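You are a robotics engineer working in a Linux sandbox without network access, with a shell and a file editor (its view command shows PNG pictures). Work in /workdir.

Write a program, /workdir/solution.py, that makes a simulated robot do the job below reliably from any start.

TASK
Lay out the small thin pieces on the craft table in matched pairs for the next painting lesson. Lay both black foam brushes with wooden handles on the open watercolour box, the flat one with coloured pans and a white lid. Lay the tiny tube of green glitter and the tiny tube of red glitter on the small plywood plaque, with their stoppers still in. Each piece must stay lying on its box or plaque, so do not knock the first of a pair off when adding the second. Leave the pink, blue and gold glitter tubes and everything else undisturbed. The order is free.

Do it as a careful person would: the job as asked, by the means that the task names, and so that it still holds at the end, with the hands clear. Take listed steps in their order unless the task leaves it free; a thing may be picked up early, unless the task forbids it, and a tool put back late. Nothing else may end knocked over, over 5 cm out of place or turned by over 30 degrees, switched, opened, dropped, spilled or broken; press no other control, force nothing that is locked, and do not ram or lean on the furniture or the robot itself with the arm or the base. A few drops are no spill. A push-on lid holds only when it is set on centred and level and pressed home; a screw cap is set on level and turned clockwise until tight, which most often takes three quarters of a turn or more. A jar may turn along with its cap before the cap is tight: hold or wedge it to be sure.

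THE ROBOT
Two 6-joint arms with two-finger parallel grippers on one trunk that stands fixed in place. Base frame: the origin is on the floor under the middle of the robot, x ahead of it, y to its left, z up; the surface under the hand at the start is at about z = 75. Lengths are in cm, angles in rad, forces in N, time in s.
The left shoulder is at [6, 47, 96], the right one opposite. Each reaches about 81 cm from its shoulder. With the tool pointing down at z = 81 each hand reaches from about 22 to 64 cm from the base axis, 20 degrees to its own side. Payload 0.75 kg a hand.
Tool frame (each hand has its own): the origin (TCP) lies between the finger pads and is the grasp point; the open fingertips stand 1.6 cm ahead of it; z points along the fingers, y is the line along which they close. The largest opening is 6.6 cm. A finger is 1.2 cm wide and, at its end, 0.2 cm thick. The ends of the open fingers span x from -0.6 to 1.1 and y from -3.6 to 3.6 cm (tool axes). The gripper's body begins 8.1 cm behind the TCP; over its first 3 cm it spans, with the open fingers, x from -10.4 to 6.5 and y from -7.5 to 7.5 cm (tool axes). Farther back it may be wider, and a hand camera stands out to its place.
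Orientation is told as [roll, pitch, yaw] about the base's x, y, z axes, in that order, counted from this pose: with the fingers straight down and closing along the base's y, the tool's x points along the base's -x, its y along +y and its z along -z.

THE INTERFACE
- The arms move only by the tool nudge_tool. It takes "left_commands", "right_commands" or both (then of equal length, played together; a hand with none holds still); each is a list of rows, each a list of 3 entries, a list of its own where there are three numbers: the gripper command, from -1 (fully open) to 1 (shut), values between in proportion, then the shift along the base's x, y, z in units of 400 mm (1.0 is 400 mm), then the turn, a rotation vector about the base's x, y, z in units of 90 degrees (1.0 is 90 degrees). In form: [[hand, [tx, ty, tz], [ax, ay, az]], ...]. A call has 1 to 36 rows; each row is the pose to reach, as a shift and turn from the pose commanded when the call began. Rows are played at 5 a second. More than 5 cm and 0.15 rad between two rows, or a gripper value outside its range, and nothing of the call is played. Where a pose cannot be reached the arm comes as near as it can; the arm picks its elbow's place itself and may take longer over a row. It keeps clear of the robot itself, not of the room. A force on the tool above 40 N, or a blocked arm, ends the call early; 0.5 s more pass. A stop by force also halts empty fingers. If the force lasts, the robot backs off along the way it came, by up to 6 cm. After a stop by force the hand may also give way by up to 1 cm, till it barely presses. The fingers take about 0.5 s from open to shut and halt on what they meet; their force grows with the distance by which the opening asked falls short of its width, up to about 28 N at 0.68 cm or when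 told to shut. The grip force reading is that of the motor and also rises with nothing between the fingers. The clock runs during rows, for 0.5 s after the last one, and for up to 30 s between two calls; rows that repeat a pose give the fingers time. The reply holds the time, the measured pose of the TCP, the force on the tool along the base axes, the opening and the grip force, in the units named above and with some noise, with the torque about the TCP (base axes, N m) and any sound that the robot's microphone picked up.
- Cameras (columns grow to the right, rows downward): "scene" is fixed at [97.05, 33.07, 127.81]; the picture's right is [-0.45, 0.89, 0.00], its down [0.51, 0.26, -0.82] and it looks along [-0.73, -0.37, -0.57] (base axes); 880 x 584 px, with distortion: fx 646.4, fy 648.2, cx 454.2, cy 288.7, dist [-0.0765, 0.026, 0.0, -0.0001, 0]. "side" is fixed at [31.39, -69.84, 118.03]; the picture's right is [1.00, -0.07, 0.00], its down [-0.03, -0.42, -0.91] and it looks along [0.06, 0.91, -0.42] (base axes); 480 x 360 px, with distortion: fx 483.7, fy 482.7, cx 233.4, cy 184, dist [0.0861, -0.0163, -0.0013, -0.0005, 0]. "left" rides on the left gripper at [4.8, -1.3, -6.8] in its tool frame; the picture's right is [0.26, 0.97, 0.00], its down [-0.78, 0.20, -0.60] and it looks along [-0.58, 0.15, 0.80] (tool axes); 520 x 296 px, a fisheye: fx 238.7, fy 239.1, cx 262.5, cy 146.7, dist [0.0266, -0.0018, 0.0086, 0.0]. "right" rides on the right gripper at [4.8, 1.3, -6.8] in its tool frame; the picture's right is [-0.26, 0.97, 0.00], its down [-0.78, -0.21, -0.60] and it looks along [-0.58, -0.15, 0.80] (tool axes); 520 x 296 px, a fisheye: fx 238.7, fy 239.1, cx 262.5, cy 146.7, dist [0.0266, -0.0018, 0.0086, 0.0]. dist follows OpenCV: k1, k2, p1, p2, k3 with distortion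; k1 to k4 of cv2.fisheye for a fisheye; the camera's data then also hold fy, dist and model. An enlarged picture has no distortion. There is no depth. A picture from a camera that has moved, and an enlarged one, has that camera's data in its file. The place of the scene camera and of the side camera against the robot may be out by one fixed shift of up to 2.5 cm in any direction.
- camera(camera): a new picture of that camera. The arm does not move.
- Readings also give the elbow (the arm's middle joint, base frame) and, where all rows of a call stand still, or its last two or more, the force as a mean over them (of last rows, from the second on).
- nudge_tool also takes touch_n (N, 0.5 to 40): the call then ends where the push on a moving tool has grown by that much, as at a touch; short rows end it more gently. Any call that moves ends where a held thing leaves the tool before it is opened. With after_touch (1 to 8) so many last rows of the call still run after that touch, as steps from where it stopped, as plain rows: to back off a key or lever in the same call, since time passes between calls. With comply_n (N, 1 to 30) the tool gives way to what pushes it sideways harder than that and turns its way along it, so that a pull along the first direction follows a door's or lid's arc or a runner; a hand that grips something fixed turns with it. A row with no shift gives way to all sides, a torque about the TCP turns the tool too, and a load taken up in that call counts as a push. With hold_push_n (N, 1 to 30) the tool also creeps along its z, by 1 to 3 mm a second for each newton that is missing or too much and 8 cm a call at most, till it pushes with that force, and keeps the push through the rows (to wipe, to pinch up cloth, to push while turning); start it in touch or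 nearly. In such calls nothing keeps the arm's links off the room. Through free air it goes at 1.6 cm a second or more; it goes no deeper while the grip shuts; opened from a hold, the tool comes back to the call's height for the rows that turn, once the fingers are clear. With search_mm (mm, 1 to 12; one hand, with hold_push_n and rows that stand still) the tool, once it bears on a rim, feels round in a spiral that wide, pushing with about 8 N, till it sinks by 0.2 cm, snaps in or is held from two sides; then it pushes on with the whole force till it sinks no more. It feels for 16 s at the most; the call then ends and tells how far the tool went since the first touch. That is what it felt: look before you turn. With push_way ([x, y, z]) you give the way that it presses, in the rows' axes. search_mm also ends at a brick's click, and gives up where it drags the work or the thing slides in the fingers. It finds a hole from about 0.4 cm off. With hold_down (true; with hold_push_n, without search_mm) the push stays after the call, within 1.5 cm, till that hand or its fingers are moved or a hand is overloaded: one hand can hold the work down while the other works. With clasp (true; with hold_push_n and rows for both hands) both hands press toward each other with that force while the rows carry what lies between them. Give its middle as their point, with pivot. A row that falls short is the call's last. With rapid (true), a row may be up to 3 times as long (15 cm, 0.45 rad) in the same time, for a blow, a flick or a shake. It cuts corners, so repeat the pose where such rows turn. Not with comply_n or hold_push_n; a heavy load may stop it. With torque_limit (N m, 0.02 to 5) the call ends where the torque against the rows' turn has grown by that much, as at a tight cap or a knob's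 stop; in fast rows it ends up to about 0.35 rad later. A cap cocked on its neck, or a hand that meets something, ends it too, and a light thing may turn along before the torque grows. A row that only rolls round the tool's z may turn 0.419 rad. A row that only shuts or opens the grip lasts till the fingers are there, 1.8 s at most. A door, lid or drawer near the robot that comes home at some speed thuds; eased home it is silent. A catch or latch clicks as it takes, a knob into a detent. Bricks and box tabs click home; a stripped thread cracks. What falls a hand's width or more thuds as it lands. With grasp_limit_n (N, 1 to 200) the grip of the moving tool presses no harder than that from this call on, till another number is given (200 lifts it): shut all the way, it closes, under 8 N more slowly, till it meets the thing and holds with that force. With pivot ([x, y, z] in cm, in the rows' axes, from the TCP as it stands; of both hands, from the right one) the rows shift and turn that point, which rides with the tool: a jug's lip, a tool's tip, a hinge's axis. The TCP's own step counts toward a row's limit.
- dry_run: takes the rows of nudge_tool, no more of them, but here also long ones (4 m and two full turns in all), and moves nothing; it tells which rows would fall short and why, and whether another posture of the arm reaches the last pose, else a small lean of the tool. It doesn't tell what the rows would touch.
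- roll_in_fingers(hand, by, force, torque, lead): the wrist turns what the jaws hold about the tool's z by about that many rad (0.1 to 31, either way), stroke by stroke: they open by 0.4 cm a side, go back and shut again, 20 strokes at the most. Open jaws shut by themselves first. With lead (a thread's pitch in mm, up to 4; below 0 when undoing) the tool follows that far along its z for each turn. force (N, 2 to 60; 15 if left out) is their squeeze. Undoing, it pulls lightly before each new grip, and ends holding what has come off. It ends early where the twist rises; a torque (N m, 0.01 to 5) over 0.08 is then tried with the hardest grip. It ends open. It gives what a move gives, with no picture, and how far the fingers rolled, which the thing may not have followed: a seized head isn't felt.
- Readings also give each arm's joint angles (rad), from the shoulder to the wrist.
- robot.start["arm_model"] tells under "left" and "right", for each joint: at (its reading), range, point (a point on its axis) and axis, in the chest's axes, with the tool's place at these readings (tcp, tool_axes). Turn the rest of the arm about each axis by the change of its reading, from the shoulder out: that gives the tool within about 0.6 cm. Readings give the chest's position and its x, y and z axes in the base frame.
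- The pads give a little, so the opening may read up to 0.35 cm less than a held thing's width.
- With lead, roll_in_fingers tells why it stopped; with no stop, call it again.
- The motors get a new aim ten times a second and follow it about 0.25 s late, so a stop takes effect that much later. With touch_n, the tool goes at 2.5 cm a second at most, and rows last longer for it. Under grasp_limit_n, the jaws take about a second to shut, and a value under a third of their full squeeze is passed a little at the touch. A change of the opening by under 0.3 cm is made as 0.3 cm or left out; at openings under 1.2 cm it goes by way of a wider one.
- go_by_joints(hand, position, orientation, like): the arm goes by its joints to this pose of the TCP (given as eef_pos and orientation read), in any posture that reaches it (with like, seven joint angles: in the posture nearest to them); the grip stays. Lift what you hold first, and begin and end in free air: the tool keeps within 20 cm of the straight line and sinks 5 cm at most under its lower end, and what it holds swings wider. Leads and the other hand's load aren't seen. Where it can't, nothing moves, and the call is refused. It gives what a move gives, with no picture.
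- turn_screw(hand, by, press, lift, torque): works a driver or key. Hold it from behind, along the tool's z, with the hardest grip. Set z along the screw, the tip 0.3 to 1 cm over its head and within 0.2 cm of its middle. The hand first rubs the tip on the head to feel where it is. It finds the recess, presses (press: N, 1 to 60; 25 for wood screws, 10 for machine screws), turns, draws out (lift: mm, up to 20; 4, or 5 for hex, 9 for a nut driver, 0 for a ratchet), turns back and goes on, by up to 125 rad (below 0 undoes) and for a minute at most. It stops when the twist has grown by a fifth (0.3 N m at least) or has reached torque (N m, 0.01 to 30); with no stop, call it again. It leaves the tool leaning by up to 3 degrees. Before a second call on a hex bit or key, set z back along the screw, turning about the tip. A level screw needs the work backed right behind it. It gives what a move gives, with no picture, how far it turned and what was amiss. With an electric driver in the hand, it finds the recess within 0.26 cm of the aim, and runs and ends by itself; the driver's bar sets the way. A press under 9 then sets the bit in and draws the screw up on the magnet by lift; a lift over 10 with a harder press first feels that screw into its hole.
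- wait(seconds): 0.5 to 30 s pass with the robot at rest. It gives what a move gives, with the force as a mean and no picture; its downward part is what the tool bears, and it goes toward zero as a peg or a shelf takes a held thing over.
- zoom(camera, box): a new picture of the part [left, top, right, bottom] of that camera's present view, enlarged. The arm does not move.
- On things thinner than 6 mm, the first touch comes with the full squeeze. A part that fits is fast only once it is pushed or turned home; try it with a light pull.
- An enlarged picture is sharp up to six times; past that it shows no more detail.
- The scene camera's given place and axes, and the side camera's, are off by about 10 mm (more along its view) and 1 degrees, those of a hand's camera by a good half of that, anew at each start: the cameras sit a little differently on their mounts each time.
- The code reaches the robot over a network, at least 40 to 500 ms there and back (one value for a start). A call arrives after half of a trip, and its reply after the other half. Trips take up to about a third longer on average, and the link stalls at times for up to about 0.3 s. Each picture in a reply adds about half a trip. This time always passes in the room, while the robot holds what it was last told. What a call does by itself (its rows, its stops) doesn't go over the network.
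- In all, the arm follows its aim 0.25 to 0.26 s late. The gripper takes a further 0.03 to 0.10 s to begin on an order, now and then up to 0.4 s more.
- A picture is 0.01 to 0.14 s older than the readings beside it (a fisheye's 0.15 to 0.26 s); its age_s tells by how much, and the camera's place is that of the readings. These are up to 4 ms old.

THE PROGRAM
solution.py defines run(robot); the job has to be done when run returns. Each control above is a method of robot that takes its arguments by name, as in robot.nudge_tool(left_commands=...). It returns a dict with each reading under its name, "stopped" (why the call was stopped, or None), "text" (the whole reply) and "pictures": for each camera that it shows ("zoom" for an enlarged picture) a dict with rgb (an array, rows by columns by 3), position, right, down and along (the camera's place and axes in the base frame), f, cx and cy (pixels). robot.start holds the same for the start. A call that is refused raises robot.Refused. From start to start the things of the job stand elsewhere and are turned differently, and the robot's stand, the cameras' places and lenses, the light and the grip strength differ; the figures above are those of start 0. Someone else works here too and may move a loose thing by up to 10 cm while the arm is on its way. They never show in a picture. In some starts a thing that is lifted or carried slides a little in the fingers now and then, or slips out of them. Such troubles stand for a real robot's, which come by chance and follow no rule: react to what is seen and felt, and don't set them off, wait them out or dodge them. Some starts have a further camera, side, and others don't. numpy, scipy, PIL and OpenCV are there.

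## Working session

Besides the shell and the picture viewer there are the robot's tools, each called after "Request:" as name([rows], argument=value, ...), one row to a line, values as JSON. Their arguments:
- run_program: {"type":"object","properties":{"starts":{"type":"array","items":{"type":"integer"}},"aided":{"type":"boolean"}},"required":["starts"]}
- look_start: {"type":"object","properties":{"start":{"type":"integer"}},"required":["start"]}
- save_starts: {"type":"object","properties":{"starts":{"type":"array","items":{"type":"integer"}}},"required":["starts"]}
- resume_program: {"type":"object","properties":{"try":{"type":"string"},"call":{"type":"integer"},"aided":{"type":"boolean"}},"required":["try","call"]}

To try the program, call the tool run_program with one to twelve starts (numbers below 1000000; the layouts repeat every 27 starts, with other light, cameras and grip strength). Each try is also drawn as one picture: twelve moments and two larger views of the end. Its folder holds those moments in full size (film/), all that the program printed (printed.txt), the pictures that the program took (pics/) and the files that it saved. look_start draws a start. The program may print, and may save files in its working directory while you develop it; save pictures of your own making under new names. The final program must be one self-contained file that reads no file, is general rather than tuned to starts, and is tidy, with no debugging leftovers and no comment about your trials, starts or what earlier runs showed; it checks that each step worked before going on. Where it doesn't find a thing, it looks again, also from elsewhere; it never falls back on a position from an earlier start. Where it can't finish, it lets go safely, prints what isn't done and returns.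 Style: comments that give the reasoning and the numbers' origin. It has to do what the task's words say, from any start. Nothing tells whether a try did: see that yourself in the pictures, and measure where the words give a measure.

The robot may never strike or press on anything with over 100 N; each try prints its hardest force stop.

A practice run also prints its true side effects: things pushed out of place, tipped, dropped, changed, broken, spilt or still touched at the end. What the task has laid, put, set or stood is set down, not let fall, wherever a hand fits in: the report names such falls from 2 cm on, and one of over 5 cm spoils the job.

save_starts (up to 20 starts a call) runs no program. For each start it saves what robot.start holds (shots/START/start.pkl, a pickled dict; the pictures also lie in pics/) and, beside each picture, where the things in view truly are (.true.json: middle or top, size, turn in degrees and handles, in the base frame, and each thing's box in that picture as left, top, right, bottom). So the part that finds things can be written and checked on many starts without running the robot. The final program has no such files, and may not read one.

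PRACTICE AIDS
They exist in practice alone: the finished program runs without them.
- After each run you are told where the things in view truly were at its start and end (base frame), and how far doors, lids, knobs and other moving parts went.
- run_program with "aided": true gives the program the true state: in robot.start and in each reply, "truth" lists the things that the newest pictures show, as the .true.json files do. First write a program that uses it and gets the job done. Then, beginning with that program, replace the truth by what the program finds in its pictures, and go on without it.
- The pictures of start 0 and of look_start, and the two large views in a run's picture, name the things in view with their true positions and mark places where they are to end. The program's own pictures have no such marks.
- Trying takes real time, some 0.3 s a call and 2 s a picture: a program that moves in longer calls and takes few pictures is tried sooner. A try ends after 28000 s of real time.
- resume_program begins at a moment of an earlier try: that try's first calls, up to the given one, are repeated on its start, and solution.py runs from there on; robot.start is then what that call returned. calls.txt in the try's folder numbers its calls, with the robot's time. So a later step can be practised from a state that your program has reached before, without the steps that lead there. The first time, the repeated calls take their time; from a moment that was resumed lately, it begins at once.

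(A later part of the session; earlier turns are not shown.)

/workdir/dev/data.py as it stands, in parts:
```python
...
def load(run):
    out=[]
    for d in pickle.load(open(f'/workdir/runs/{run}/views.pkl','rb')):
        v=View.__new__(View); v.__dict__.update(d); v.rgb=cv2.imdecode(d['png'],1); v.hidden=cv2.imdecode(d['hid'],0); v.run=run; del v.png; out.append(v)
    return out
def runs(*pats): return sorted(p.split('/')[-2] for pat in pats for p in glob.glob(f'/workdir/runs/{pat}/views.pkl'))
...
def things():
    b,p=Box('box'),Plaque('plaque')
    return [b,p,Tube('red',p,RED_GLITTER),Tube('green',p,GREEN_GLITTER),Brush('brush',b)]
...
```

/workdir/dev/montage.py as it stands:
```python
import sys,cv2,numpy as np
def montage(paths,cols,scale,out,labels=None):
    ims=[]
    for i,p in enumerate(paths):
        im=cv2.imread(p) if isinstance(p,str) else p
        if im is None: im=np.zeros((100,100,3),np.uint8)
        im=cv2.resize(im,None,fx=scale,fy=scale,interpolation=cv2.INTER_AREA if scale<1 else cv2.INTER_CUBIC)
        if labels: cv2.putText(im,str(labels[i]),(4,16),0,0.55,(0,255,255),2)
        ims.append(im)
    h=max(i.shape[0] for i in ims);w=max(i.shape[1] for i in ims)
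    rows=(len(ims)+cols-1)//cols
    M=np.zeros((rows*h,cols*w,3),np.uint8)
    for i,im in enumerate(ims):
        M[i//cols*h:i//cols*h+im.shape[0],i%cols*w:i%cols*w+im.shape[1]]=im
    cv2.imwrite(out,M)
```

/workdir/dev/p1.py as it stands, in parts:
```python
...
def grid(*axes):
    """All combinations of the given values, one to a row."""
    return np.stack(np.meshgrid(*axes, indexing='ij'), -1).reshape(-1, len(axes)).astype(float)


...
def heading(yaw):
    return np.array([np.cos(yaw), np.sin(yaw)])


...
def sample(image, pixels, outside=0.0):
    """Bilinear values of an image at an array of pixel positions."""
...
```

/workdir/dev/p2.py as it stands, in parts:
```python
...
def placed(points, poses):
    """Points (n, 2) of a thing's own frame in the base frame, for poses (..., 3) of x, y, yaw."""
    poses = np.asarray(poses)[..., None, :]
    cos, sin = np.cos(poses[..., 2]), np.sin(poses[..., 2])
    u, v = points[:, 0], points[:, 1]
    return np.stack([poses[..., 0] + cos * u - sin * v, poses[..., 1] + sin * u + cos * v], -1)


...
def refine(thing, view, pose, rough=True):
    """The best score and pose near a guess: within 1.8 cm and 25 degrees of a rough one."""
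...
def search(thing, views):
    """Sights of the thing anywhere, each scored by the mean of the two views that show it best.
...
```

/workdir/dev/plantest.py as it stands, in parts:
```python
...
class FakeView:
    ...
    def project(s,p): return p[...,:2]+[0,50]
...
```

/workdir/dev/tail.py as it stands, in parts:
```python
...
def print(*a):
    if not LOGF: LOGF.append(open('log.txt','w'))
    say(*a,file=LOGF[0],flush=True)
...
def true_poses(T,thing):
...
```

```bash
cd /workdir/dev; cat > t13.py <<'E'
from data import *
import sys
V=load(sys.argv[1])
for v in V:
    if v.n<int(sys.argv[2]): continue
    T=[t for t in v.truth if t['name'] in('glitter tube','stopper') and t['centre'][1]<-5]
    print(v.n,v.side,v.tag,[(t['name'][:4],t['centre'],t.get('tilt'),t['yaw']) for t in T])
E
python t13.py 011_start112 30 | cut -c1-330; cat ../runs/011_start112/printed.txt | head -30
```

```text
36 right retire [('glit', [40.6, -15.1, 75.6], 89, -170.0), ('glit', [43.3, -23.0, 75.6], 89, 166.0), ('stop', [41.2, -17.3, 75.7], 89, -170.0), ('stop', [42.9, -25.2, 75.7], 89, 166.0), ('glit', [73.0, -20.3, 75.8], 88, -167.0)]
39 scene retire [('glit', [40.6, -15.1, 75.6], 89, -170.0), ('glit', [43.3, -23.0, 75.6], 89, 166.0), ('stop', [42.9, -25.2, 75.7], 89, 166.0), ('stop', [41.2, -17.3, 75.7], 89, -170.0)]
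41 left survey [('glit', [40.6, -15.1, 75.6], 89, -170.0), ('glit', [43.3, -23.0, 75.6], 89, 166.0), ('stop', [42.9, -25.2, 75.7], 89, 166.0), ('stop', [41.2, -17.3, 75.7], 89, -170.0)]
43 left survey [('glit', [40.6, -15.1, 75.6], 89, -170.0), ('glit', [43.3, -23.0, 75.6], 89, 166.0), ('stop', [42.9, -25.2, 75.7], 89, 166.0), ('stop', [41.2, -17.3, 75.7], 89, -170.0)]
45 left survey [('glit', [40.6, -15.1, 75.6], 89, -170.0), ('glit', [43.3, -23.0, 75.6], 89, 166.0), ('stop', [42.9, -25.2, 75.7], 89, 166.0), ('stop', [41.2, -17.3, 75.7], 89, -170.0)]
48 right survey [('glit', [40.6, -15.1, 75.6], 89, -170.0), ('glit', [43.3, -23.0, 75.6], 89, 166.0), ('stop', [42.9, -25.2, 75.7], 89, 166.0), ('stop', [41.2, -17.3, 75.7], 89, -170.0)]
50 right survey [('glit', [40.6, -15.1, 75.6], 89, -170.0), ('glit', [43.3, -23.0, 75.6], 89, 166.0), ('stop', [41.2, -17.3, 75.7], 89, -170.0), ('stop', [42.9, -25.2, 75.7], 89, 166.0)]
52 right survey [('glit', [40.6, -15.1, 75.6], 89, -170.0), ('glit', [43.3, -23.0, 75.6], 89, 166.0), ('stop', [41.2, -17.3, 75.7], 89, -170.0), ('stop', [42.9, -25.2, 75.7], 89, 166.0)]
56 right fetch [('glit', [40.6, -15.1, 75.6], 89, -170.0), ('glit', [43.3, -23.0, 75.6], 89, 166.0), ('stop', [41.2, -17.3, 75.7], 89, -170.0), ('stop', [42.9, -25.2, 75.7], 89, 166.0)]
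58 right fetch [('glit', [40.6, -15.1, 75.6], 89, -170.0), ('glit', [43.3, -23.0, 75.6], 89, 166.0), ('stop', [41.2, -17.3, 75.7], 89, -170.0), ('stop', [42.9, -25.2, 75.7], 89, 166.0)]
60 right fetch [('glit', [40.6, -15.1, 75.6], 89, -170.0), ('glit', [43.3, -23.0, 75.6], 89, 166.0), ('stop', [41.2, -17.3, 75.7], 89, -170.0), ('stop', [42.9, -25.2, 75.7], 89, 166.0)]
62 right fetch [('glit', [40.6, -15.1, 75.6], 89, -170.0), ('glit', [43.3, -23.0, 75.6], 89, 166.0), ('stop', [41.2, -17.3, 75.7], 89, -170.0), ('stop', [42.9, -25.2, 75.7], 89, 166.0)]
65 right lay [('glit', [48.0, -19.2, 80.7], 88, -159.0), ('glit', [43.3, -23.0, 75.6], 89, 166.0), ('stop', [49.1, -21.2, 80.8], 88, -159.0), ('stop', [42.9, -25.2, 75.7], 89, 166.0)]
66 scene lay [('glit', [48.0, -19.2, 80.7], 88, -159.0), ('glit', [43.3, -23.0, 75.6], 89, 166.0), ('stop', [49.1, -21.2, 80.8], 88, -159.0), ('stop', [42.9, -25.2, 75.7], 89, 166.0)]
68 right lay [('glit', [40.6, -14.8, 82.5], 92, -156.0), ('glit', [43.3, -23.0, 75.6], 89, 166.0), ('stop', [41.2, -17.0, 82.5], 92, -156.0), ('stop', [42.9, -25.2, 75.7], 89, 166.0)]
69 scene lay [('glit', [40.6, -14.8, 82.6], 92, -155.0), ('glit', [43.3, -23.0, 75.6], 89, 166.0), ('stop', [41.3, -17.0, 82.5], 92, -155.0), ('stop', [42.9, -25.2, 75.7], 89, 166.0)]
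71 right lay [('glit', [51.7, -20.8, 80.2], 91, -116.0), ('glit', [43.3, -23.0, 75.6], 89, 166.0), ('stop', [53.6, -22.0, 80.2], 91, -116.0), ('stop', [42.9, -25.2, 75.7], 89, 166.0)]
72 scene lay [('glit', [51.7, -20.8, 80.2], 91, -116.0), ('glit', [43.3, -23.0, 75.6], 89, 166.0), ('stop', [53.6, -22.1, 80.2], 91, -116.0), ('stop', [42.9, -25.2, 75.7], 89, 166.0)]
74 right lay [('glit', [51.6, -20.9, 76.8], 92, -115.0), ('glit', [43.3, -23.0, 75.6], 89, 166.0), ('stop', [53.5, -22.1, 76.8], 92, -115.0), ('stop', [42.9, -25.2, 75.7], 89, 166.0)]
76 right lay [('glit', [51.9, -20.7, 76.2], 89, -126.0), ('glit', [43.3, -23.0, 75.6], 89, 166.0), ('stop', [53.8, -21.9, 76.3], 89, -127.0), ('stop', [42.9, -25.2, 75.7], 89, 166.0), ('glit', [73.0, -20.3, 75.8], 88, -167.0)]
80 right retire [('glit', [51.8, -20.7, 76.2], 89, -128.0), ('glit', [43.3, -23.0, 75.6], 89, 166.0), ('stop', [53.8, -21.9, 76.3], 89, -128.0), ('stop', [42.9, -25.2, 75.7], 89, 166.0)]
82 scene retire [('glit', [51.8, -20.7, 76.2], 89, -128.0), ('glit', [43.3, -23.0, 75.6], 89, 166.0), ('stop', [42.9, -25.2, 75.7], 89, 166.0), ('stop', [53.8, -21.9, 76.3], 89, -128.0)]
85 right fetch [('glit', [51.8, -20.7, 76.2], 89, -128.0), ('glit', [43.3, -23.0, 75.6], 89, 166.0), ('stop', [42.9, -25.2, 75.7], 89, 166.0), ('stop', [53.8, -21.9, 76.3], 89, -128.0)]
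87 right fetch [('glit', [51.8, -20.7, 76.2], 89, -128.0), ('glit', [43.3, -23.0, 75.6], 89, 166.0), ('stop', [42.9, -25.2, 75.7], 89, 166.0), ('stop', [53.8, -21.9, 76.3], 89, -128.0)]
89 right fetch [('glit', [51.8, -20.7, 76.2], 89, -128.0), ('glit', [43.3, -23.0, 75.6], 89, 166.0), ('stop', [42.9, -25.2, 75.7], 89, 166.0), ('stop', [53.8, -21.9, 76.3], 89, -128.0)]
91 right fetch [('glit', [51.8, -20.7, 76.2], 89, -128.0), ('glit', [43.3, -23.0, 75.6], 89, 166.0), ('stop', [42.9, -25.2, 75.7], 89, 166.0), ('stop', [53.8, -21.9, 76.3], 89, -128.0)]
94 right lay [('glit', [51.8, -20.7, 76.2], 89, -128.0), ('glit', [48.6, -19.2, 80.4], 91, -117.0), ('stop', [50.5, -20.5, 80.4], 91, -117.0), ('stop', [53.8, -21.9, 76.3], 89, -128.0)]
95 scene lay [('glit', [51.8, -20.7, 76.2], 89, -128.0), ('glit', [48.6, -19.2, 80.4], 91, -117.0), ('stop', [50.5, -20.5, 80.4], 91, -117.0), ('stop', [53.8, -21.9, 76.3], 89, -128.0)]
97 right lay [('glit', [51.8, -20.7, 76.2], 89, -128.0), ('glit', [43.3, -22.7, 82.7], 93, -177.0), ('stop', [42.9, -24.9, 82.6], 93, -177.0), ('stop', [53.8, -21.9, 76.3], 89, -128.0)]
98 scene lay [('glit', [51.8, -20.7, 76.2], 89, -128.0), ('glit', [43.3, -22.7, 82.7], 93, -177.0), ('stop', [42.9, -24.9, 82.6], 93, -177.0), ('stop', [53.8, -21.9, 76.3], 89, -128.0)]
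100 right lay [('glit', [51.8, -20.7, 76.2], 89, -128.0), ('glit', [49.8, -23.4, 80.4], 93, -110.0), ('stop', [51.7, -24.7, 80.3], 93, -110.0), ('stop', [53.8, -21.9, 76.3], 89, -128.0)]
101 scene lay [('glit', [51.8, -20.7, 76.2], 89, -128.0), ('glit', [49.8, -23.4, 80.4], 93, -110.0), ('stop', [51.7, -24.7, 80.3], 93, -110.0), ('stop', [53.8, -21.9, 76.3], 89, -128.0)]
103 right lay [('glit', [51.8, -20.7, 76.2], 89, -128.0), ('glit', [49.9, -23.5, 76.8], 93, -110.0), ('stop', [51.7, -24.8, 76.6], 93, -110.0), ('stop', [53.8, -21.9, 76.3], 89, -128.0)]
105 right lay [('glit', [51.9, -20.7, 76.2], 89, -127.0), ('glit', [50.2, -23.3, 76.3], 90, -124.0), ('stop', [52.1, -24.6, 76.3], 90, -124.0), ('stop', [53.8, -21.9, 76.3], 89, -127.0)]
107 right lay [('glit', [51.8, -20.7, 76.2], 89, -128.0), ('glit', [50.2, -23.3, 76.2], 90, -124.0), ('stop', [53.8, -21.9, 76.3], 89, -128.0), ('stop', [54.2, -24.1, 75.1], 180, 31.0)]
111 right retire [('glit', [51.8, -20.7, 76.2], 89, -128.0), ('glit', [50.2, -23.3, 76.2], 90, -124.0), ('stop', [53.7, -21.9, 76.3], 89, -128.0), ('stop', [54.2, -24.1, 75.1], 180, 31.0)]
113 scene retire [('glit', [51.8, -20.7, 76.2], 89, -128.0), ('glit', [50.2, -23.3, 76.2], 90, -124.0), ('stop', [53.7, -21.9, 76.3], 89, -128.0), ('stop', [54.2, -24.1, 75.1], 180, 31.0)]
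116 left fetch [('glit', [51.8, -20.7, 76.2], 89, -128.0), ('glit', [50.2, -23.3, 76.2], 90, -124.0), ('stop', [53.7, -21.9, 76.3], 89, -128.0), ('stop', [54.2, -24.1, 75.1], 180, 31.0)]
118 left fetch [('glit', [51.8, -20.7, 76.2], 89, -128.0), ('glit', [50.2, -23.3, 76.2], 90, -124.0), ('stop', [53.7, -21.9, 76.3], 89, -128.0), ('stop', [54.2, -24.1, 75.1], 180, 31.0)]
120 left fetch [('glit', [51.8, -20.7, 76.2], 89, -128.0), ('glit', [50.2, -23.3, 76.2], 90, -124.0), ('stop', [53.7, -21.9, 76.3], 89, -128.0), ('stop', [54.2, -24.1, 75.1], 180, 31.0)]
122 left fetch [('glit', [51.8, -20.7, 76.2], 89, -128.0), ('glit', [50.2, -23.3, 76.2], 90, -124.0), ('stop', [53.7, -21.9, 76.3], 89, -128.0), ('stop', [54.2, -24.1, 75.1], 180, 31.0)]
125 left lay [('glit', [51.8, -20.7, 76.2], 89, -128.0), ('glit', [50.2, -23.3, 76.2], 90, -124.0)]
126 scene lay [('glit', [51.8, -20.7, 76.2], 89, -128.0), ('glit', [50.2, -23.3, 76.2], 90, -124.0)]
128 left lay [('glit', [51.8, -20.7, 76.2], 89, -128.0), ('glit', [50.2, -23.3, 76.2], 90, -124.0)]
130 left lay [('glit', [51.8, -20.7, 76.2], 89, -128.0), ('glit', [50.2, -23.3, 76.2], 90, -124.0), ('stop', [53.7, -21.9, 76.3], 89, -128.0)]
134 left retire [('glit', [51.8, -20.7, 76.2], 89, -128.0), ('glit', [50.2, -23.3, 76.2], 90, -124.0), ('stop', [53.7, -21.9, 76.3], 89, -128.0), ('stop', [54.2, -24.1, 75.1], 180, 31.0)]
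137 scene retire [('glit', [51.8, -20.7, 76.2], 89, -128.0), ('glit', [50.2, -23.3, 76.2], 90, -124.0), ('stop', [53.7, -21.9, 76.3], 89, -128.0), ('stop', [54.2, -24.1, 75.1], 180, 31.0)]
140 left fetch [('glit', [51.8, -20.7, 76.2], 89, -128.0), ('glit', [50.2, -23.3, 76.2], 90, -124.0), ('stop', [53.7, -21.9, 76.3], 89, -128.0), ('stop', [54.2, -24.1, 75.1], 180, 31.0)]
142 left fetch [('glit', [51.8, -20.7, 76.2], 89, -128.0), ('glit', [50.2, -23.3, 76.2], 90, -124.0), ('stop', [53.7, -21.9, 76.3], 89, -128.0), ('stop', [54.2, -24.1, 75.1], 180, 31.0)]
144 left fetch [('glit', [51.8, -20.7, 76.2], 89, -128.0), ('glit', [50.2, -23.3, 76.2], 90, -124.0), ('stop', [53.7, -21.9, 76.3], 89, -128.0), ('stop', [54.2, -24.1, 75.1], 180, 31.0)]
146 left fetch [('glit', [51.8, -20.7, 76.2], 89, -128.0), ('glit', [50.2, -23.3, 76.2], 90, -124.0), ('stop', [53.7, -21.9, 76.3], 89, -128.0), ('stop', [54.2, -24.1, 75.1], 180, 31.0)]
149 left lay [('glit', [51.8, -20.7, 76.2], 89, -128.0), ('glit', [50.2, -23.3, 76.2], 90, -124.0), ('stop', [53.7, -21.9, 76.3], 89, -128.0)]
150 scene lay [('glit', [51.8, -20.7, 76.2], 89, -128.0), ('glit', [50.2, -23.3, 76.2], 90, -124.0), ('stop', [53.7, -21.9, 76.3], 89, -128.0)]
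152 left lay [('glit', [51.8, -20.7, 76.2], 89, -128.0), ('glit', [50.2, -23.3, 76.2], 90, -124.0), ('stop', [53.7, -21.9, 76.3], 89, -128.0)]
154 left lay [('glit', [51.8, -20.7, 76.2], 89, -128.0), ('glit', [50.2, -23.3, 76.2], 90, -124.0), ('stop', [53.7, -21.9, 76.3], 89, -128.0)]
158 left retire [('glit', [51.8, -20.7, 76.2], 89, -128.0), ('glit', [50.2, -23.3, 76.2], 90, -124.0), ('stop', [53.7, -21.9, 76.3], 89, -128.0), ('stop', [54.2, -24.1, 75.1], 180, 31.0)]
160 scene retire [('glit', [51.8, -20.7, 76.2], 89, -128.0), ('glit', [50.2, -23.3, 76.2], 90, -124.0), ('stop', [53.7, -21.9, 76.3], 89, -128.0), ('stop', [54.2, -24.1, 75.1], 180, 31.0)]
```

```bash
cd /workdir/dev; sed -n 90,112p ../runs/011_start112/calls.txt | cut -c1-200; python - <<'E'
from data import *
V=load('011_start112')
ims=[v.rgb for v in V if v.n in(87,89,103,105,107,111)]
import inspect; print(inspect.getsource(montage))
montage(ims,2)
print([t for t in V[10].truth if t['name'] in('stopper','glitter tube')][:4])
E
```

```text
90 185.3 s nudge_tool
91 185.7 s zoom
92 188.2 s nudge_tool
93 192.9 s nudge_tool
94 193.2 s zoom
95 193.9 s zoom
96 198.5 s nudge_tool
97 198.8 s zoom
98 199.7 s zoom
99 204.7 s nudge_tool
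100 205.0 s zoom
101 206.0 s zoom
102 208.5 s nudge_tool
103 208.8 s zoom
104 211.1 s nudge_tool
105 211.4 s zoom
106 213.4 s nudge_tool
107 213.8 s zoom
108 216.1 s nudge_tool
109 218.3 s nudge_tool
110 220.6 s nudge_tool
111 220.9 s zoom
112 228.7 s nudge_tool
def montage(paths,cols,scale,out,labels=None):
    ims=[]
    for i,p in enumerate(paths):
        im=cv2.imread(p) if isinstance(p,str) else p
        if im is None: im=np.zeros((100,100,3),np.uint8)
        im=cv2.resize(im,None,fx=scale,fy=scale,interpolation=cv2.INTER_AREA if scale<1 else cv2.INTER_CUBIC)
        if labels: cv2.putText(im,str(labels[i]),(4,16),0,0.55,(0,255,255),2)
        ims.append(im)
    h=max(i.shape[0] for i in ims);w=max(i.shape[1] for i in ims)
    rows=(len(ims)+cols-1)//cols
    M=np.zeros((rows*h,cols*w,3),np.uint8)
    for i,im in enumerate(ims):
        M[i//cols*h:i//cols*h+im.shape[0],i%cols*w:i%cols*w+im.shape[1]]=im
    cv2.imwrite(out,M)
Traceback (most recent call last):
  File "<stdin>", line 5, in <module>
TypeError: montage() missing 2 required positional arguments: 'scale' and 'out'
```

```bash
cd /workdir/dev; python - <<'E'
from data import *
V=load('011_start112')
ims=[v.rgb[...,::-1].copy() for v in V if v.n in(87,89,103,105,107,111)]
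montage(ims,2,0.9,'/workdir/view/m.png',[87,89,103,105,107,111]); print(ims[0].shape)
print([t for t in V[10].truth if t['name'] in('stopper','glitter tube')][:4])
E
```

```text
(520, 520, 3)
[{'name': 'glitter tube', 'centre': [40.6, -15.1, 75.6], 'size': [1.2, 1.2, 4.4], 'yaw': -170.0, 'tilt': 89, 'foot_top_z': [74.9, 76.4]}, {'name': 'glitter tube', 'centre': [39.7, -25.2, 75.6], 'size': [1.2, 1.2, 4.4], 'yaw': 165.0, 'tilt': 89, 'foot_top_z': [74.9, 76.4]}, {'name': 'stopper', 'centre': [39.3, -27.4, 75.7], 'size': [1.4, 1.4, 0.2], 'yaw': 165.0, 'tilt': 89, 'foot_top_z': [74.9, 76.5]}, {'name': 'stopper', 'centre': [41.2, -17.3, 75.7], 'size': [1.4, 1.4, 0.2], 'yaw': -170.0, 'tilt': 89, 'foot_top_z': [74.9, 76.5]}]
```

View /workdir/view/m.png

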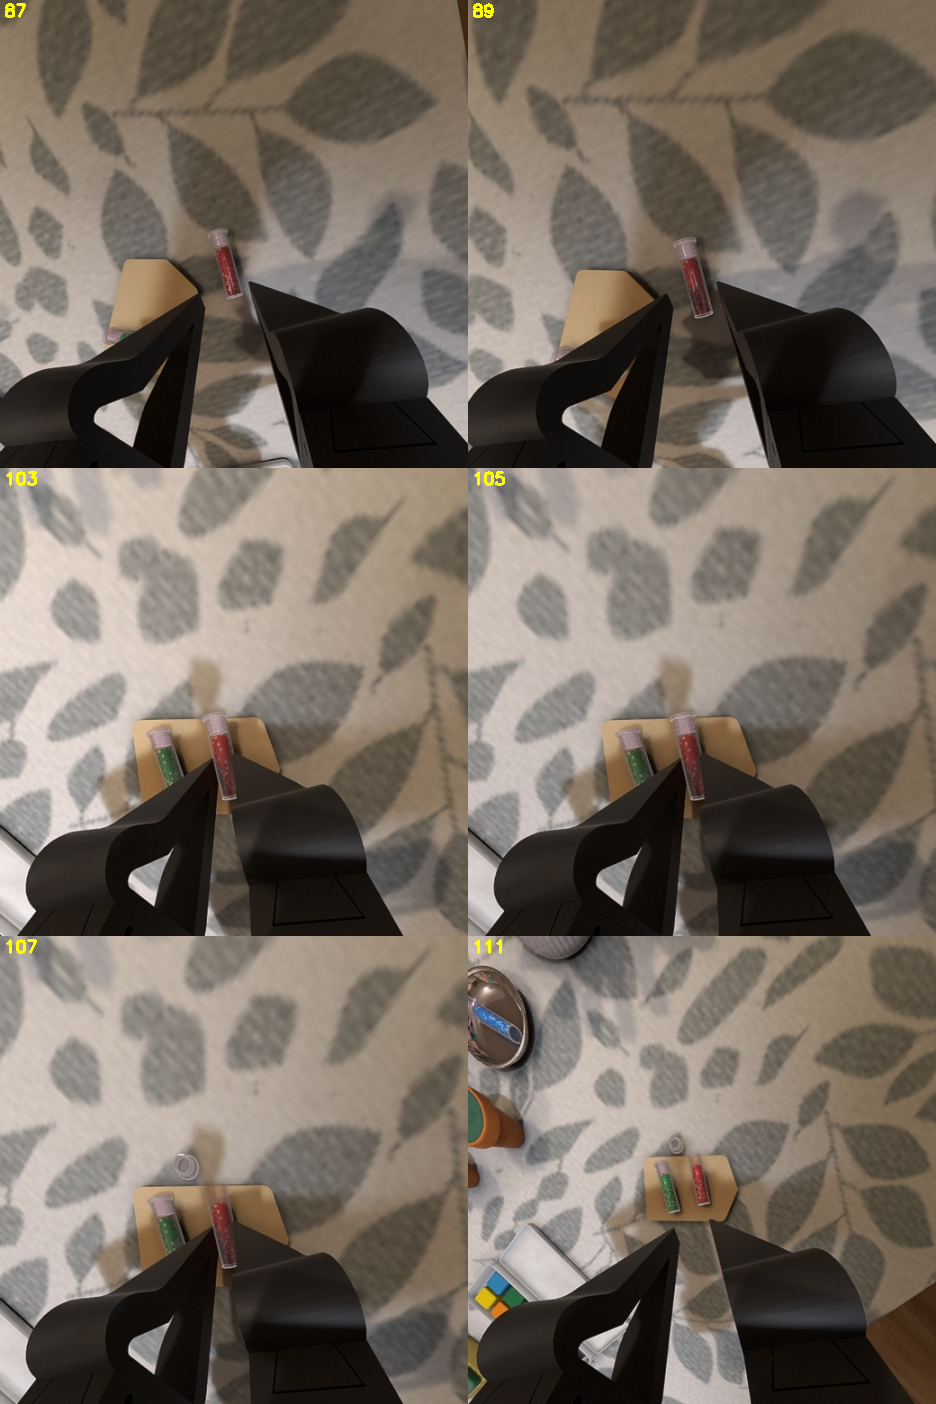

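```bash
cd /workdir; cp solution.py /workdir/dev/sol_backup.py; cat > solution.py <<'E'
import numpy as np
def run(robot):
    def show(tag,r):
        z=robot.camera(camera='right')
        T=[(t['name'][:4],t['centre'],t['tilt']) for t in z['truth'] if t['name'] in('glitter tube','stopper') and t['centre'][1]<-22 and t['centre'][0]<60]
        print(tag,r['right_eef_pos'],r['right_contact_force'],r['right_width'],r['stopped'],T)
    show('start',robot.start)
    for i in range(9):
        r=robot.nudge_tool(right_commands=[[1,[0,0,-0.3/40],[0,0,0]]]*2); show(i,r)
E
```

```text
(no output)
```

```bash
cd /workdir; ls runs/011_start112/; head -3 runs/011_start112/calls.txt; ls runs | head -3
```

```text
calls.txt
film
film.png
log.txt
pics
printed.txt
solution.py
views.pkl
1 3.1 s nudge_tool
2 5.5 s nudge_tool
3 5.8 s zoom
003_start0
004_start0
004_start27
```

Request:
resume_program(try="011_start112", call=92, aided=true)

```text
start 112: the program ran to its end; ended at 204 s after 19 calls; force stops 1, the hardest at 40 N; side effects: glitter red is still touched; picture: runs/012_start112/film.png
truly, at the start (base frame, cm): foam brush middle [41.3, 6.1, 75.6], turned -89.0 degrees; paint box middle [53.7, 0.4, 75.8], turned 176.0 degrees; foam brush middle [31.5, 13.6, 75.6], turned -117.0 degrees; glitter tube middle [40.6, -15.1, 75.6], turned -170.0 degrees; plywood plaque middle [55.2, -13.9, 75.3], turned -138.0 degrees; glitter tube middle [39.7, -25.2, 75.6], turned 165.0 degrees; stopper middle [41.2, -17.3, 75.7], turned -170.0 degrees; stopper middle [39.3, -27.4, 75.7], turned 165.0 degrees; white marker cap middle [68.7, -28.1, 83.9], turned 165.0 degrees; lemon yellow marker cap middle [68.0, -30.7, 83.8], turned -175.0 degrees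; sponge middle [57.5, 19.0, 76.6]; pale pink marker cap middle [71.1, -26.4, 84.0], turned 7.0 degrees; grey marker cap middle [69.3, -33.6, 84.5], turned -116.0 degrees; cotton boll middle [64.8, -36.3, 79.1], turned 180.0 degrees; clay-filled pot middle [67.8, -13.3, 77.0], turned 30.0 degrees; small cotton boll middle [63.7, -39.1, 78.8], turned 180.0 degrees
truly, at the end (base frame, cm): foam brush middle [41.3, 6.1, 75.6], turned -89.0 degrees; paint box middle [53.7, 0.4, 75.8], turned 176.0 degrees; foam brush middle [31.5, 13.6, 75.6], turned -117.0 degrees; glitter tube middle [51.8, -20.7, 76.2], turned -128.0 degrees; plywood plaque middle [50.4, -22.1, 75.3], turned -136.0 degrees; glitter tube middle [43.2, -22.9, 75.6], turned 166.0 degrees; stopper middle [42.9, -25.2, 75.7], turned 166.0 degrees; stopper middle [53.8, -21.9, 76.3], turned -128.0 degrees; cotton boll middle [64.8, -36.3, 79.1], turned 180.0 degrees; clay-filled pot middle [67.8, -13.3, 77.0], turned 30.0 degrees; small cotton boll middle [63.7, -39.1, 78.8], turned 180.0 degrees; white marker cap middle [68.7, -28.1, 83.9], turned 165.0 degrees; lemon yellow marker cap middle [68.0, -30.7, 83.8], turned -175.0 degrees; bunny tail middle [65.4, -37.7, 79.9], turned 180.0 degrees; white paint jar lid middle [58.0, 32.0, 79.7], turned -90.0 degrees; statice sprig middle [64.1, -40.1, 79.3], turned 180.0 degrees
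start [43.35, -21.7, 76.53] [4.7, 7.2, 8.6] 1.1 None [('glit', [43.2, -23.0, 75.6], 89), ('stop', [42.8, -25.2, 75.7], 89)]
0 [43.35, -21.71, 76.53] [1.8, 5.4, 11.8] 1.1 None [('glit', [43.2, -23.0, 75.6], 89), ('stop', [42.8, -25.2, 75.7], 89)]
1 [43.36, -21.71, 76.52] [-0.4, 3.8, 16.2] 1.1 None [('glit', [43.2, -23.0, 75.6], 89), ('stop', [42.8, -25.2, 75.7], 89)]
2 [43.36, -21.71, 76.52] [-3.5, 1.0, 20.3] 1.1 None [('glit', [43.2, -23.0, 75.6], 89), ('stop', [42.8, -25.2, 75.7], 89)]
3 [43.37, -21.71, 76.52] [-6.5, -1.4, 24.3] 1.1 None [('glit', [43.2, -23.0, 75.6], 89), ('stop', [42.8, -25.2, 75.7], 89)]
4 [43.37, -21.71, 76.51] [-10.4, -3.6, 27.7] 1.1 None [('glit', [43.2, -23.0, 75.6], 89), ('stop', [42.8, -25.2, 75.7], 89)]
5 [43.38, -21.7, 76.51] [-13.5, -6.2, 32.5] 1.1 None [('glit', [43.2, -23.0, 75.6], 89), ('stop', [42.9, -25.2, 75.7], 89)]
6 [43.34, -21.7, 76.54] [-3.6, -2.5, 0.1] 1.1 stopped in row 2 (right hand): the force on the tool passed its limit at 40 N (the readings are from after the stop); the commanded pose is now the measured one [('glit', [43.2, -23.0, 75.6], 89), ('stop', [42.9, -25.2, 75.7], 89)]
7 [43.35, -21.69, 76.55] [-7.3, -5.1, 3.3] 1.08 None [('glit', [43.2, -22.9, 75.6], 89), ('stop', [42.9, -25.2, 75.7], 89)]
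8 [43.38, -21.67, 76.55] [-10.7, -8.7, 6.1] 1.08 None [('glit', [43.2, -22.9, 75.6], 89), ('stop', [42.9, -25.2, 75.7], 89)]
```

```bash
cd /workdir; cat > solution.py <<'E'
import numpy as np
def run(robot):
    def show(tag,r):
        z=robot.camera(camera='right')
        T=[(t['name'][:4],t['centre'],t['tilt']) for t in z['truth'] if t['name'] in('glitter tube','stopper') and t['centre'][1]<-22.5 and t['centre'][0]<60]
        print(tag,r['right_eef_pos'],r['right_contact_force'],r['right_width'],r['stopped'],T)
    show('start',robot.start)
    for i in range(12):
        r=robot.nudge_tool(right_commands=[[1,[0,0,-0.25/40],[0,0,0]]]*2); show(i,r)
        if r['stopped']: break
E
```

```text
(no output)
```

Request:
resume_program(try="011_start112", call=105, aided=true)

```text
start 112: the program ran to its end; ended at 232 s after 25 calls; force stops 0; side effects: glitter red/cap was pushed out of place; plaque is still touched; glitter red is still touched; picture: runs/013_start112/film.png
truly, at the start (base frame, cm): foam brush middle [41.3, 6.1, 75.6], turned -89.0 degrees; paint box middle [53.7, 0.4, 75.8], turned 176.0 degrees; foam brush middle [31.5, 13.6, 75.6], turned -117.0 degrees; glitter tube middle [40.6, -15.1, 75.6], turned -170.0 degrees; plywood plaque middle [55.2, -13.9, 75.3], turned -138.0 degrees; glitter tube middle [39.7, -25.2, 75.6], turned 165.0 degrees; stopper middle [41.2, -17.3, 75.7], turned -170.0 degrees; stopper middle [39.3, -27.4, 75.7], turned 165.0 degrees; white marker cap middle [68.7, -28.1, 83.9], turned 165.0 degrees; lemon yellow marker cap middle [68.0, -30.7, 83.8], turned -175.0 degrees; sponge middle [57.5, 19.0, 76.6]; pale pink marker cap middle [71.1, -26.4, 84.0], turned 7.0 degrees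; grey marker cap middle [69.3, -33.6, 84.5], turned -116.0 degrees; cotton boll middle [64.8, -36.3, 79.1], turned 180.0 degrees; clay-filled pot middle [67.8, -13.3, 77.0], turned 30.0 degrees; small cotton boll middle [63.7, -39.1, 78.8], turned 180.0 degrees
truly, at the end (base frame, cm): foam brush middle [41.3, 6.1, 75.6], turned -89.0 degrees; paint box middle [53.7, 0.4, 75.8], turned 176.0 degrees; foam brush middle [31.5, 13.6, 75.6], turned -117.0 degrees; glitter tube middle [52.6, -20.3, 76.2], turned -127.0 degrees; plywood plaque middle [51.2, -21.7, 75.3], turned -135.0 degrees; glitter tube middle [51.2, -22.7, 76.2], turned -124.0 degrees; stopper middle [54.5, -21.4, 76.3], turned -127.0 degrees; stopper middle [53.5, -24.9, 75.1], turned -33.0 degrees; clay-filled pot middle [67.8, -13.3, 77.0], turned 30.0 degrees; cotton boll middle [64.8, -36.3, 79.1], turned 180.0 degrees; white marker cap middle [68.7, -28.1, 83.9], turned 165.0 degrees; lemon yellow marker cap middle [68.0, -30.7, 83.8], turned -175.0 degrees; small cotton boll middle [63.7, -39.1, 78.8], turned 180.0 degrees; pale pink marker middle [70.6, -29.1, 80.2], turned 7.0 degrees; bunny tail middle [65.4, -37.7, 79.9], turned 180.0 degrees; white marker middle [70.0, -30.7, 80.1], turned 165.0 degrees
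start [49.0, -22.64, 77.31] [-10.6, -8.0, 6.9] 1.08 None [('glit', [50.1, -23.4, 76.3], 91), ('stop', [52.0, -24.6, 76.3], 91)]
0 [49.1, -22.56, 77.25] [-12.0, -9.1, 7.5] 1.08 None [('glit', [50.2, -23.3, 76.2], 89), ('stop', [52.1, -24.6, 76.2], 89)]
1 [49.21, -22.49, 77.22] [-10.0, -8.7, 9.4] 1.08 None [('glit', [50.3, -23.2, 76.2], 89), ('stop', [52.2, -24.5, 76.2], 89)]
2 [49.29, -22.47, 77.21] [-11.1, -7.2, 11.8] 1.08 None [('glit', [50.4, -23.2, 76.2], 89), ('stop', [52.3, -24.5, 76.2], 89)]
3 [49.39, -22.39, 77.2] [-9.3, -6.4, 12.5] 1.08 None [('glit', [50.5, -23.1, 76.2], 89), ('stop', [52.4, -24.4, 76.2], 89)]
4 [49.5, -22.33, 77.13] [-5.8, -2.4, 14.4] 1.08 None [('glit', [50.6, -23.1, 76.2], 90), ('stop', [52.8, -24.6, 75.7], 96)]
5 [49.58, -22.31, 77.11] [-12.9, -8.3, 18.3] 1.08 None [('glit', [50.7, -23.0, 76.2], 90), ('stop', [52.8, -24.6, 75.7], 96)]
6 [49.65, -22.28, 77.12] [-13.3, -10.0, 22.2] 1.08 None [('glit', [50.8, -23.0, 76.2], 90), ('stop', [52.8, -24.6, 75.7], 95)]
7 [49.74, -22.24, 77.09] [-15.2, -9.2, 23.5] 1.08 None [('glit', [50.9, -23.0, 76.2], 90), ('stop', [52.8, -24.6, 75.7], 95)]
8 [49.82, -22.2, 77.11] [-13.2, -8.7, 24.8] 1.08 None [('glit', [50.9, -22.9, 76.2], 90), ('stop', [53.5, -24.9, 75.1], 180)]
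9 [49.91, -22.15, 77.08] [-11.6, -6.2, 27.6] 1.1 None [('glit', [51.0, -22.9, 76.2], 90), ('stop', [53.5, -24.9, 75.1], 180)]
10 [50.0, -22.1, 77.09] [-12.3, -6.8, 28.5] 1.1 None [('glit', [51.1, -22.8, 76.2], 90), ('stop', [53.5, -24.9, 75.1], 180)]
11 [50.1, -22.07, 77.08] [-16.7, -10.2, 30.5] 1.1 None [('glit', [51.2, -22.8, 76.2], 90), ('stop', [53.5, -24.9, 75.1], 180)]
```

```bash
cd /workdir; cat > solution.py <<'E'
import numpy as np
def run(robot):
    def show(tag,r):
        z=robot.camera(camera='right')
        T=[(t['name'][:4],t['centre'],t['tilt']) for t in z['truth'] if t['name'] in('glitter tube','stopper') and t['centre'][1]<-22.5 and t['centre'][0]<60]
        print(tag,r['right_eef_pos'],r['right_contact_force'],r['right_width'],r['right_grip_force'],r['stopped'],T)
    show('start',robot.start)
    r=robot.nudge_tool(right_commands=[[1,[0,0,0],[0,0,0]]]*2,grasp_limit_n=2); show('light',r)
    for i in range(12):
        r=robot.nudge_tool(right_commands=[[1,[0,0,-0.25/40],[0,0,0]]]*2); show(i,r)
        if r['stopped']: break
E
cd dev; cat > t14.py <<'E'
import re,glob,numpy as np
np.set_printoptions(precision=2,suppress=True,linewidth=200)
import sys
rows=[]
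for f in sorted(sum([glob.glob(f'/workdir/runs/{p}/log.txt') for p in sys.argv[1:]],[])):
    L=open(f).read().split('\n'); kind=None
    for i,l in enumerate(L):
        if l.startswith('PLAN'): kind=l.split()[2]; g=None; looks=[]
        if l.startswith('grasp ['): g=np.array(l[7:l.index(']')].split(),float); looks=[]
        if l.startswith('   go') : 
            m=re.findall(r'\[([^\]]*)\]',l); hz=float(m[0].split()[2])+float(m[1].split()[2])
        if 'piece in hand' in l and kind and g is not None:
            m=re.search(r'piece in hand \[([^\]]*)\] z (\S+) dyaw (\S+) tilt (\S+)',l); looks.append((hz,float(m[2]),float(m[4])))
        if l.startswith('laid') and g is not None and looks:
            ex=[round(z-(h+g[4]*np.cos(g[2])*np.cos(g[1])),2) for h,z,t in looks[-4:]]
            if kind=='glitter': print(f.split('/')[-2],kind,ex,[z for h,z,t in looks[-4:]],[t for h,z,t in looks[-4:]])
E
python t14.py '010*' '011*'
```

```text
010_start109 glitter [np.float64(0.12), np.float64(0.09), np.float64(0.2)] [79.9, 77.5, 76.5] [89.0, 88.0, 88.0]
010_start109 glitter [np.float64(-0.09), np.float64(-0.09), np.float64(-0.06), np.float64(0.0)] [79.6, 77.1, 76.4, 76.2] [90.0, 89.0, 89.0, 89.0]
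010_start115 glitter [np.float64(-0.46), np.float64(-0.3), np.float64(-0.34), np.float64(-0.28)] [76.8, 76.2, 76.2, 76.2] [99.0, 89.0, 89.0, 89.0]
010_start115 glitter [np.float64(-0.15), np.float64(-0.14), np.float64(-0.14), np.float64(-0.11)] [77.2, 76.3, 76.3, 76.3] [92.0, 92.0, 92.0, 92.0]
010_start130 glitter [np.float64(0.06), np.float64(0.06), np.float64(0.01), np.float64(0.09)] [79.6, 77.3, 76.2, 76.3] [89.0, 89.0, 89.0, 89.0]
010_start130 glitter [np.float64(0.47), np.float64(-0.11), np.float64(0.02)] [80.2, 77.0, 76.3] [92.0, 91.0, 91.0]
010_start17 glitter [np.float64(-0.1), np.float64(0.1), np.float64(0.04)] [79.4, 77.0, 76.3] [90.0, 90.0, 90.0]
010_start17 glitter [np.float64(-0.23), np.float64(0.01), np.float64(0.1), np.float64(0.05)] [79.3, 77.5, 76.6, 76.4] [89.0, 89.0, 89.0, 89.0]
010_start2 glitter [np.float64(-0.09), np.float64(-0.13), np.float64(-0.05)] [79.3, 77.1, 76.3] [89.0, 90.0, 90.0]
010_start2 glitter [np.float64(0.11), np.float64(0.06), np.float64(0.09)] [79.7, 77.2, 76.3] [88.0, 89.0, 89.0]
010_start2 glitter [np.float64(-0.04), np.float64(-0.02), np.float64(-0.05)] [79.7, 77.4, 76.3] [90.0, 90.0, 90.0]
010_start54 glitter [np.float64(-0.27), np.float64(0.06), np.float64(0.03)] [79.1, 77.2, 76.3] [89.0, 89.0, 89.0]
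010_start54 glitter [np.float64(0.27), np.float64(0.02), np.float64(-0.02)] [79.9, 77.5, 76.3] [89.0, 89.0, 89.0]
011_start112 glitter [np.float64(-0.2), np.float64(-0.23), np.float64(-0.24), np.float64(-0.18)] [82.5, 80.2, 76.8, 76.2] [92.0, 91.0, 92.0, 89.0]
011_start112 glitter [np.float64(-0.25), np.float64(-0.21), np.float64(-0.17), np.float64(-0.18)] [80.4, 76.8, 76.3, 76.2] [93.0, 93.0, 90.0, 90.0]
011_start119 glitter [np.float64(-0.08), np.float64(-0.01), np.float64(0.06), np.float64(-0.03)] [80.6, 77.5, 76.5, 76.2] [89.0, 89.0, 89.0, 89.0]
011_start119 glitter [np.float64(0.04), np.float64(0.02), np.float64(0.04)] [80.6, 77.4, 76.3] [89.0, 89.0, 89.0]
011_start120 glitter [np.float64(0.1), np.float64(0.06), np.float64(0.08), np.float64(0.01)] [82.7, 80.5, 77.2, 76.3] [87.0, 91.0, 89.0, 88.0]
011_start120 glitter [np.float64(0.01), np.float64(0.01), np.float64(-0.0)] [80.4, 77.1, 76.2] [90.0, 89.0, 89.0]
011_start14 glitter [np.float64(0.09), np.float64(0.02), np.float64(-0.05), np.float64(0.03)] [80.7, 77.4, 76.4, 76.3] [88.0, 89.0, 89.0, 89.0]
011_start14 glitter [np.float64(0.09), np.float64(0.07), np.float64(-0.0), np.float64(0.09)] [82.8, 80.5, 77.4, 76.4] [89.0, 88.0, 88.0, 88.0]
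011_start2 glitter [np.float64(0.05), np.float64(0.05), np.float64(0.03), np.float64(0.02)] [82.7, 80.7, 77.3, 76.3] [89.0, 87.0, 88.0, 88.0]
011_start2 glitter [np.float64(-0.01), np.float64(-0.08), np.float64(-0.07), np.float64(-0.1)] [82.6, 80.5, 77.0, 76.3] [93.0, 90.0, 91.0, 91.0]
011_start25 glitter [np.float64(0.62), np.float64(-0.03), np.float64(-0.01)] [81.2, 77.2, 76.4] [88.0, 89.0, 88.0]
011_start25 glitter [np.float64(-0.66), np.float64(0.95), np.float64(-0.0), np.float64(0.03)] [82.1, 81.4, 77.1, 76.3] [88.0, 87.0, 88.0, 88.0]
```

Request:
resume_program(try="011_start112", call=105, aided=true)

```text
start 112: the program ran to its end; ended at 234 s after 27 calls; force stops 0; side effects: plaque is still touched; glitter red is still touched; picture: runs/014_start112/film.png
truly, at the start (base frame, cm): foam brush middle [41.3, 6.1, 75.6], turned -89.0 degrees; paint box middle [53.7, 0.4, 75.8], turned 176.0 degrees; foam brush middle [31.5, 13.6, 75.6], turned -117.0 degrees; glitter tube middle [40.6, -15.1, 75.6], turned -170.0 degrees; plywood plaque middle [55.2, -13.9, 75.3], turned -138.0 degrees; glitter tube middle [39.7, -25.2, 75.6], turned 165.0 degrees; stopper middle [41.2, -17.3, 75.7], turned -170.0 degrees; stopper middle [39.3, -27.4, 75.7], turned 165.0 degrees; white marker cap middle [68.7, -28.1, 83.9], turned 165.0 degrees; lemon yellow marker cap middle [68.0, -30.7, 83.8], turned -175.0 degrees; sponge middle [57.5, 19.0, 76.6]; pale pink marker cap middle [71.1, -26.4, 84.0], turned 7.0 degrees; grey marker cap middle [69.3, -33.6, 84.5], turned -116.0 degrees; cotton boll middle [64.8, -36.3, 79.1], turned 180.0 degrees; clay-filled pot middle [67.8, -13.3, 77.0], turned 30.0 degrees; small cotton boll middle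 [63.7, -39.1, 78.8], turned 180.0 degrees
truly, at the end (base frame, cm): foam brush middle [41.3, 6.1, 75.6], turned -89.0 degrees; paint box middle [53.7, 0.4, 75.8], turned 176.0 degrees; foam brush middle [31.5, 13.6, 75.6], turned -117.0 degrees; glitter tube middle [52.6, -20.3, 76.2], turned -126.0 degrees; plywood plaque middle [51.2, -21.7, 75.3], turned -135.0 degrees; glitter tube middle [51.2, -22.8, 76.2], turned -124.0 degrees; stopper middle [52.7, -24.7, 75.7], turned -128.0 degrees; stopper middle [54.5, -21.5, 76.3], turned -126.0 degrees; clay-filled pot middle [67.8, -13.3, 77.0], turned 30.0 degrees; cotton boll middle [64.8, -36.3, 79.1], turned 180.0 degrees; white marker cap middle [68.7, -28.1, 83.9], turned 165.0 degrees; lemon yellow marker cap middle [68.0, -30.7, 83.8], turned -175.0 degrees; small cotton boll middle [63.7, -39.1, 78.8], turned 180.0 degrees; pale pink marker middle [70.6, -29.1, 80.2], turned 7.0 degrees; bunny tail middle [65.4, -37.7, 79.9], turned 180.0 degrees; white marker middle [70.0, -30.7, 80.1], turned 165.0 degrees
start [49.02, -22.63, 77.32] [-11.6, -8.9, 5.8] 1.08 11.0 None [('glit', [50.1, -23.4, 76.3], 91), ('stop', [52.0, -24.6, 76.3], 91)]
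light [49.06, -22.61, 77.33] [-9.8, -6.2, 6.4] 1.08 10.8 None [('glit', [50.2, -23.3, 76.3], 91), ('stop', [52.0, -24.6, 76.3], 91)]
0 [49.14, -22.54, 77.23] [-8.8, -6.5, 7.5] 1.08 10.0 None [('glit', [50.3, -23.3, 76.2], 89), ('stop', [52.1, -24.6, 76.2], 89)]
1 [49.23, -22.49, 77.22] [-7.5, -5.7, 9.4] 1.08 10.5 None [('glit', [50.3, -23.2, 76.2], 89), ('stop', [52.2, -24.5, 76.2], 89)]
2 [49.3, -22.45, 77.21] [-6.8, -4.6, 11.3] 1.08 10.4 None [('glit', [50.4, -23.2, 76.2], 89), ('stop', [52.3, -24.5, 76.2], 89)]
3 [49.4, -22.4, 77.15] [-8.2, -5.6, 13.1] 1.08 10.0 None [('glit', [50.5, -23.1, 76.2], 90), ('stop', [52.7, -24.7, 75.7], 90)]
4 [49.45, -22.37, 77.12] [-11.1, -6.4, 16.2] 1.08 10.8 None [('glit', [50.6, -23.1, 76.2], 90), ('stop', [52.7, -24.7, 75.7], 90)]
5 [49.55, -22.32, 77.13] [-11.9, -6.6, 18.5] 1.08 10.7 None [('glit', [50.7, -23.1, 76.2], 90), ('stop', [52.7, -24.7, 75.7], 90)]
6 [49.62, -22.31, 77.09] [-12.1, -7.2, 20.0] 1.1 10.8 None [('glit', [50.7, -23.0, 76.2], 90), ('stop', [52.7, -24.7, 75.7], 90)]
7 [49.72, -22.27, 77.1] [-12.6, -8.7, 22.7] 1.1 10.9 None [('glit', [50.8, -23.0, 76.2], 90), ('stop', [52.7, -24.7, 75.7], 90)]
8 [49.79, -22.23, 77.09] [-13.5, -8.0, 24.2] 1.1 10.5 None [('glit', [50.9, -22.9, 76.2], 90), ('stop', [52.7, -24.7, 75.7], 90)]
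9 [49.87, -22.2, 77.11] [-12.2, -7.8, 25.5] 1.1 10.7 None [('glit', [51.0, -22.9, 76.2], 90), ('stop', [52.7, -24.7, 75.7], 90)]
10 [49.97, -22.14, 77.08] [-16.7, -11.3, 29.5] 1.1 10.9 None [('glit', [51.1, -22.8, 76.2], 90), ('stop', [52.7, -24.7, 75.7], 90)]
11 [50.1, -22.09, 77.07] [-17.8, -12.3, 30.8] 1.1 10.6 None [('glit', [51.2, -22.8, 76.2], 90), ('stop', [52.7, -24.7, 75.7], 90)]
```

```bash
cd /workdir/dev; cat > t15.py <<'E'
from data import *
ims=[];lab=[];R=[]
for run in runs('010*','011*'):
    V=load(run); k=0
    for v in V:
        if v.tag not in('fetch','retire') or v.side=='scene': continue
        for p,t in true_poses(v.truth,things()[2]):
            if not hasattr(v,'hand') or np.linalg.norm(p[:2]-v.hand[:2])>6.5 or t['centre'][2]>76.4: continue
            h=v.hand[2]-t['centre'][2]
            g=p+[*(-.37*heading(p[2])),0]
            best=None
            for th in things()[2:4]:
                th.HEIGHT=t['centre'][2]-75
                s=refine(th,v,g,False)
                if best is None or s.score>best.score: best=s
            if best.score<.3: continue
            pts=grid(np.arange(-3.5,3.5,.05),np.arange(-1.5,1.5,.05))
            P=placed(pts,best.pose); px=v.project(np.column_stack([P,np.full(len(P),t['centre'][2])]))
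            im=sample(v.rgb,px).reshape(140,60,3); T=sample(v.tones,px,np.nan).reshape(140,60,3)
            R.append((run,v.tag,h,t['centre'][2],T))
            if k%3==0 : ims.append(im[...,::-1].copy()); lab.append(f'{h:.0f}')
            k+=1
pickle.dump(R,open('stop.pkl','wb'))
print(len(R)); montage(ims[:60],15,1.2,'/workdir/view/m.png',lab)
E
python t15.py
```

```text
163
```

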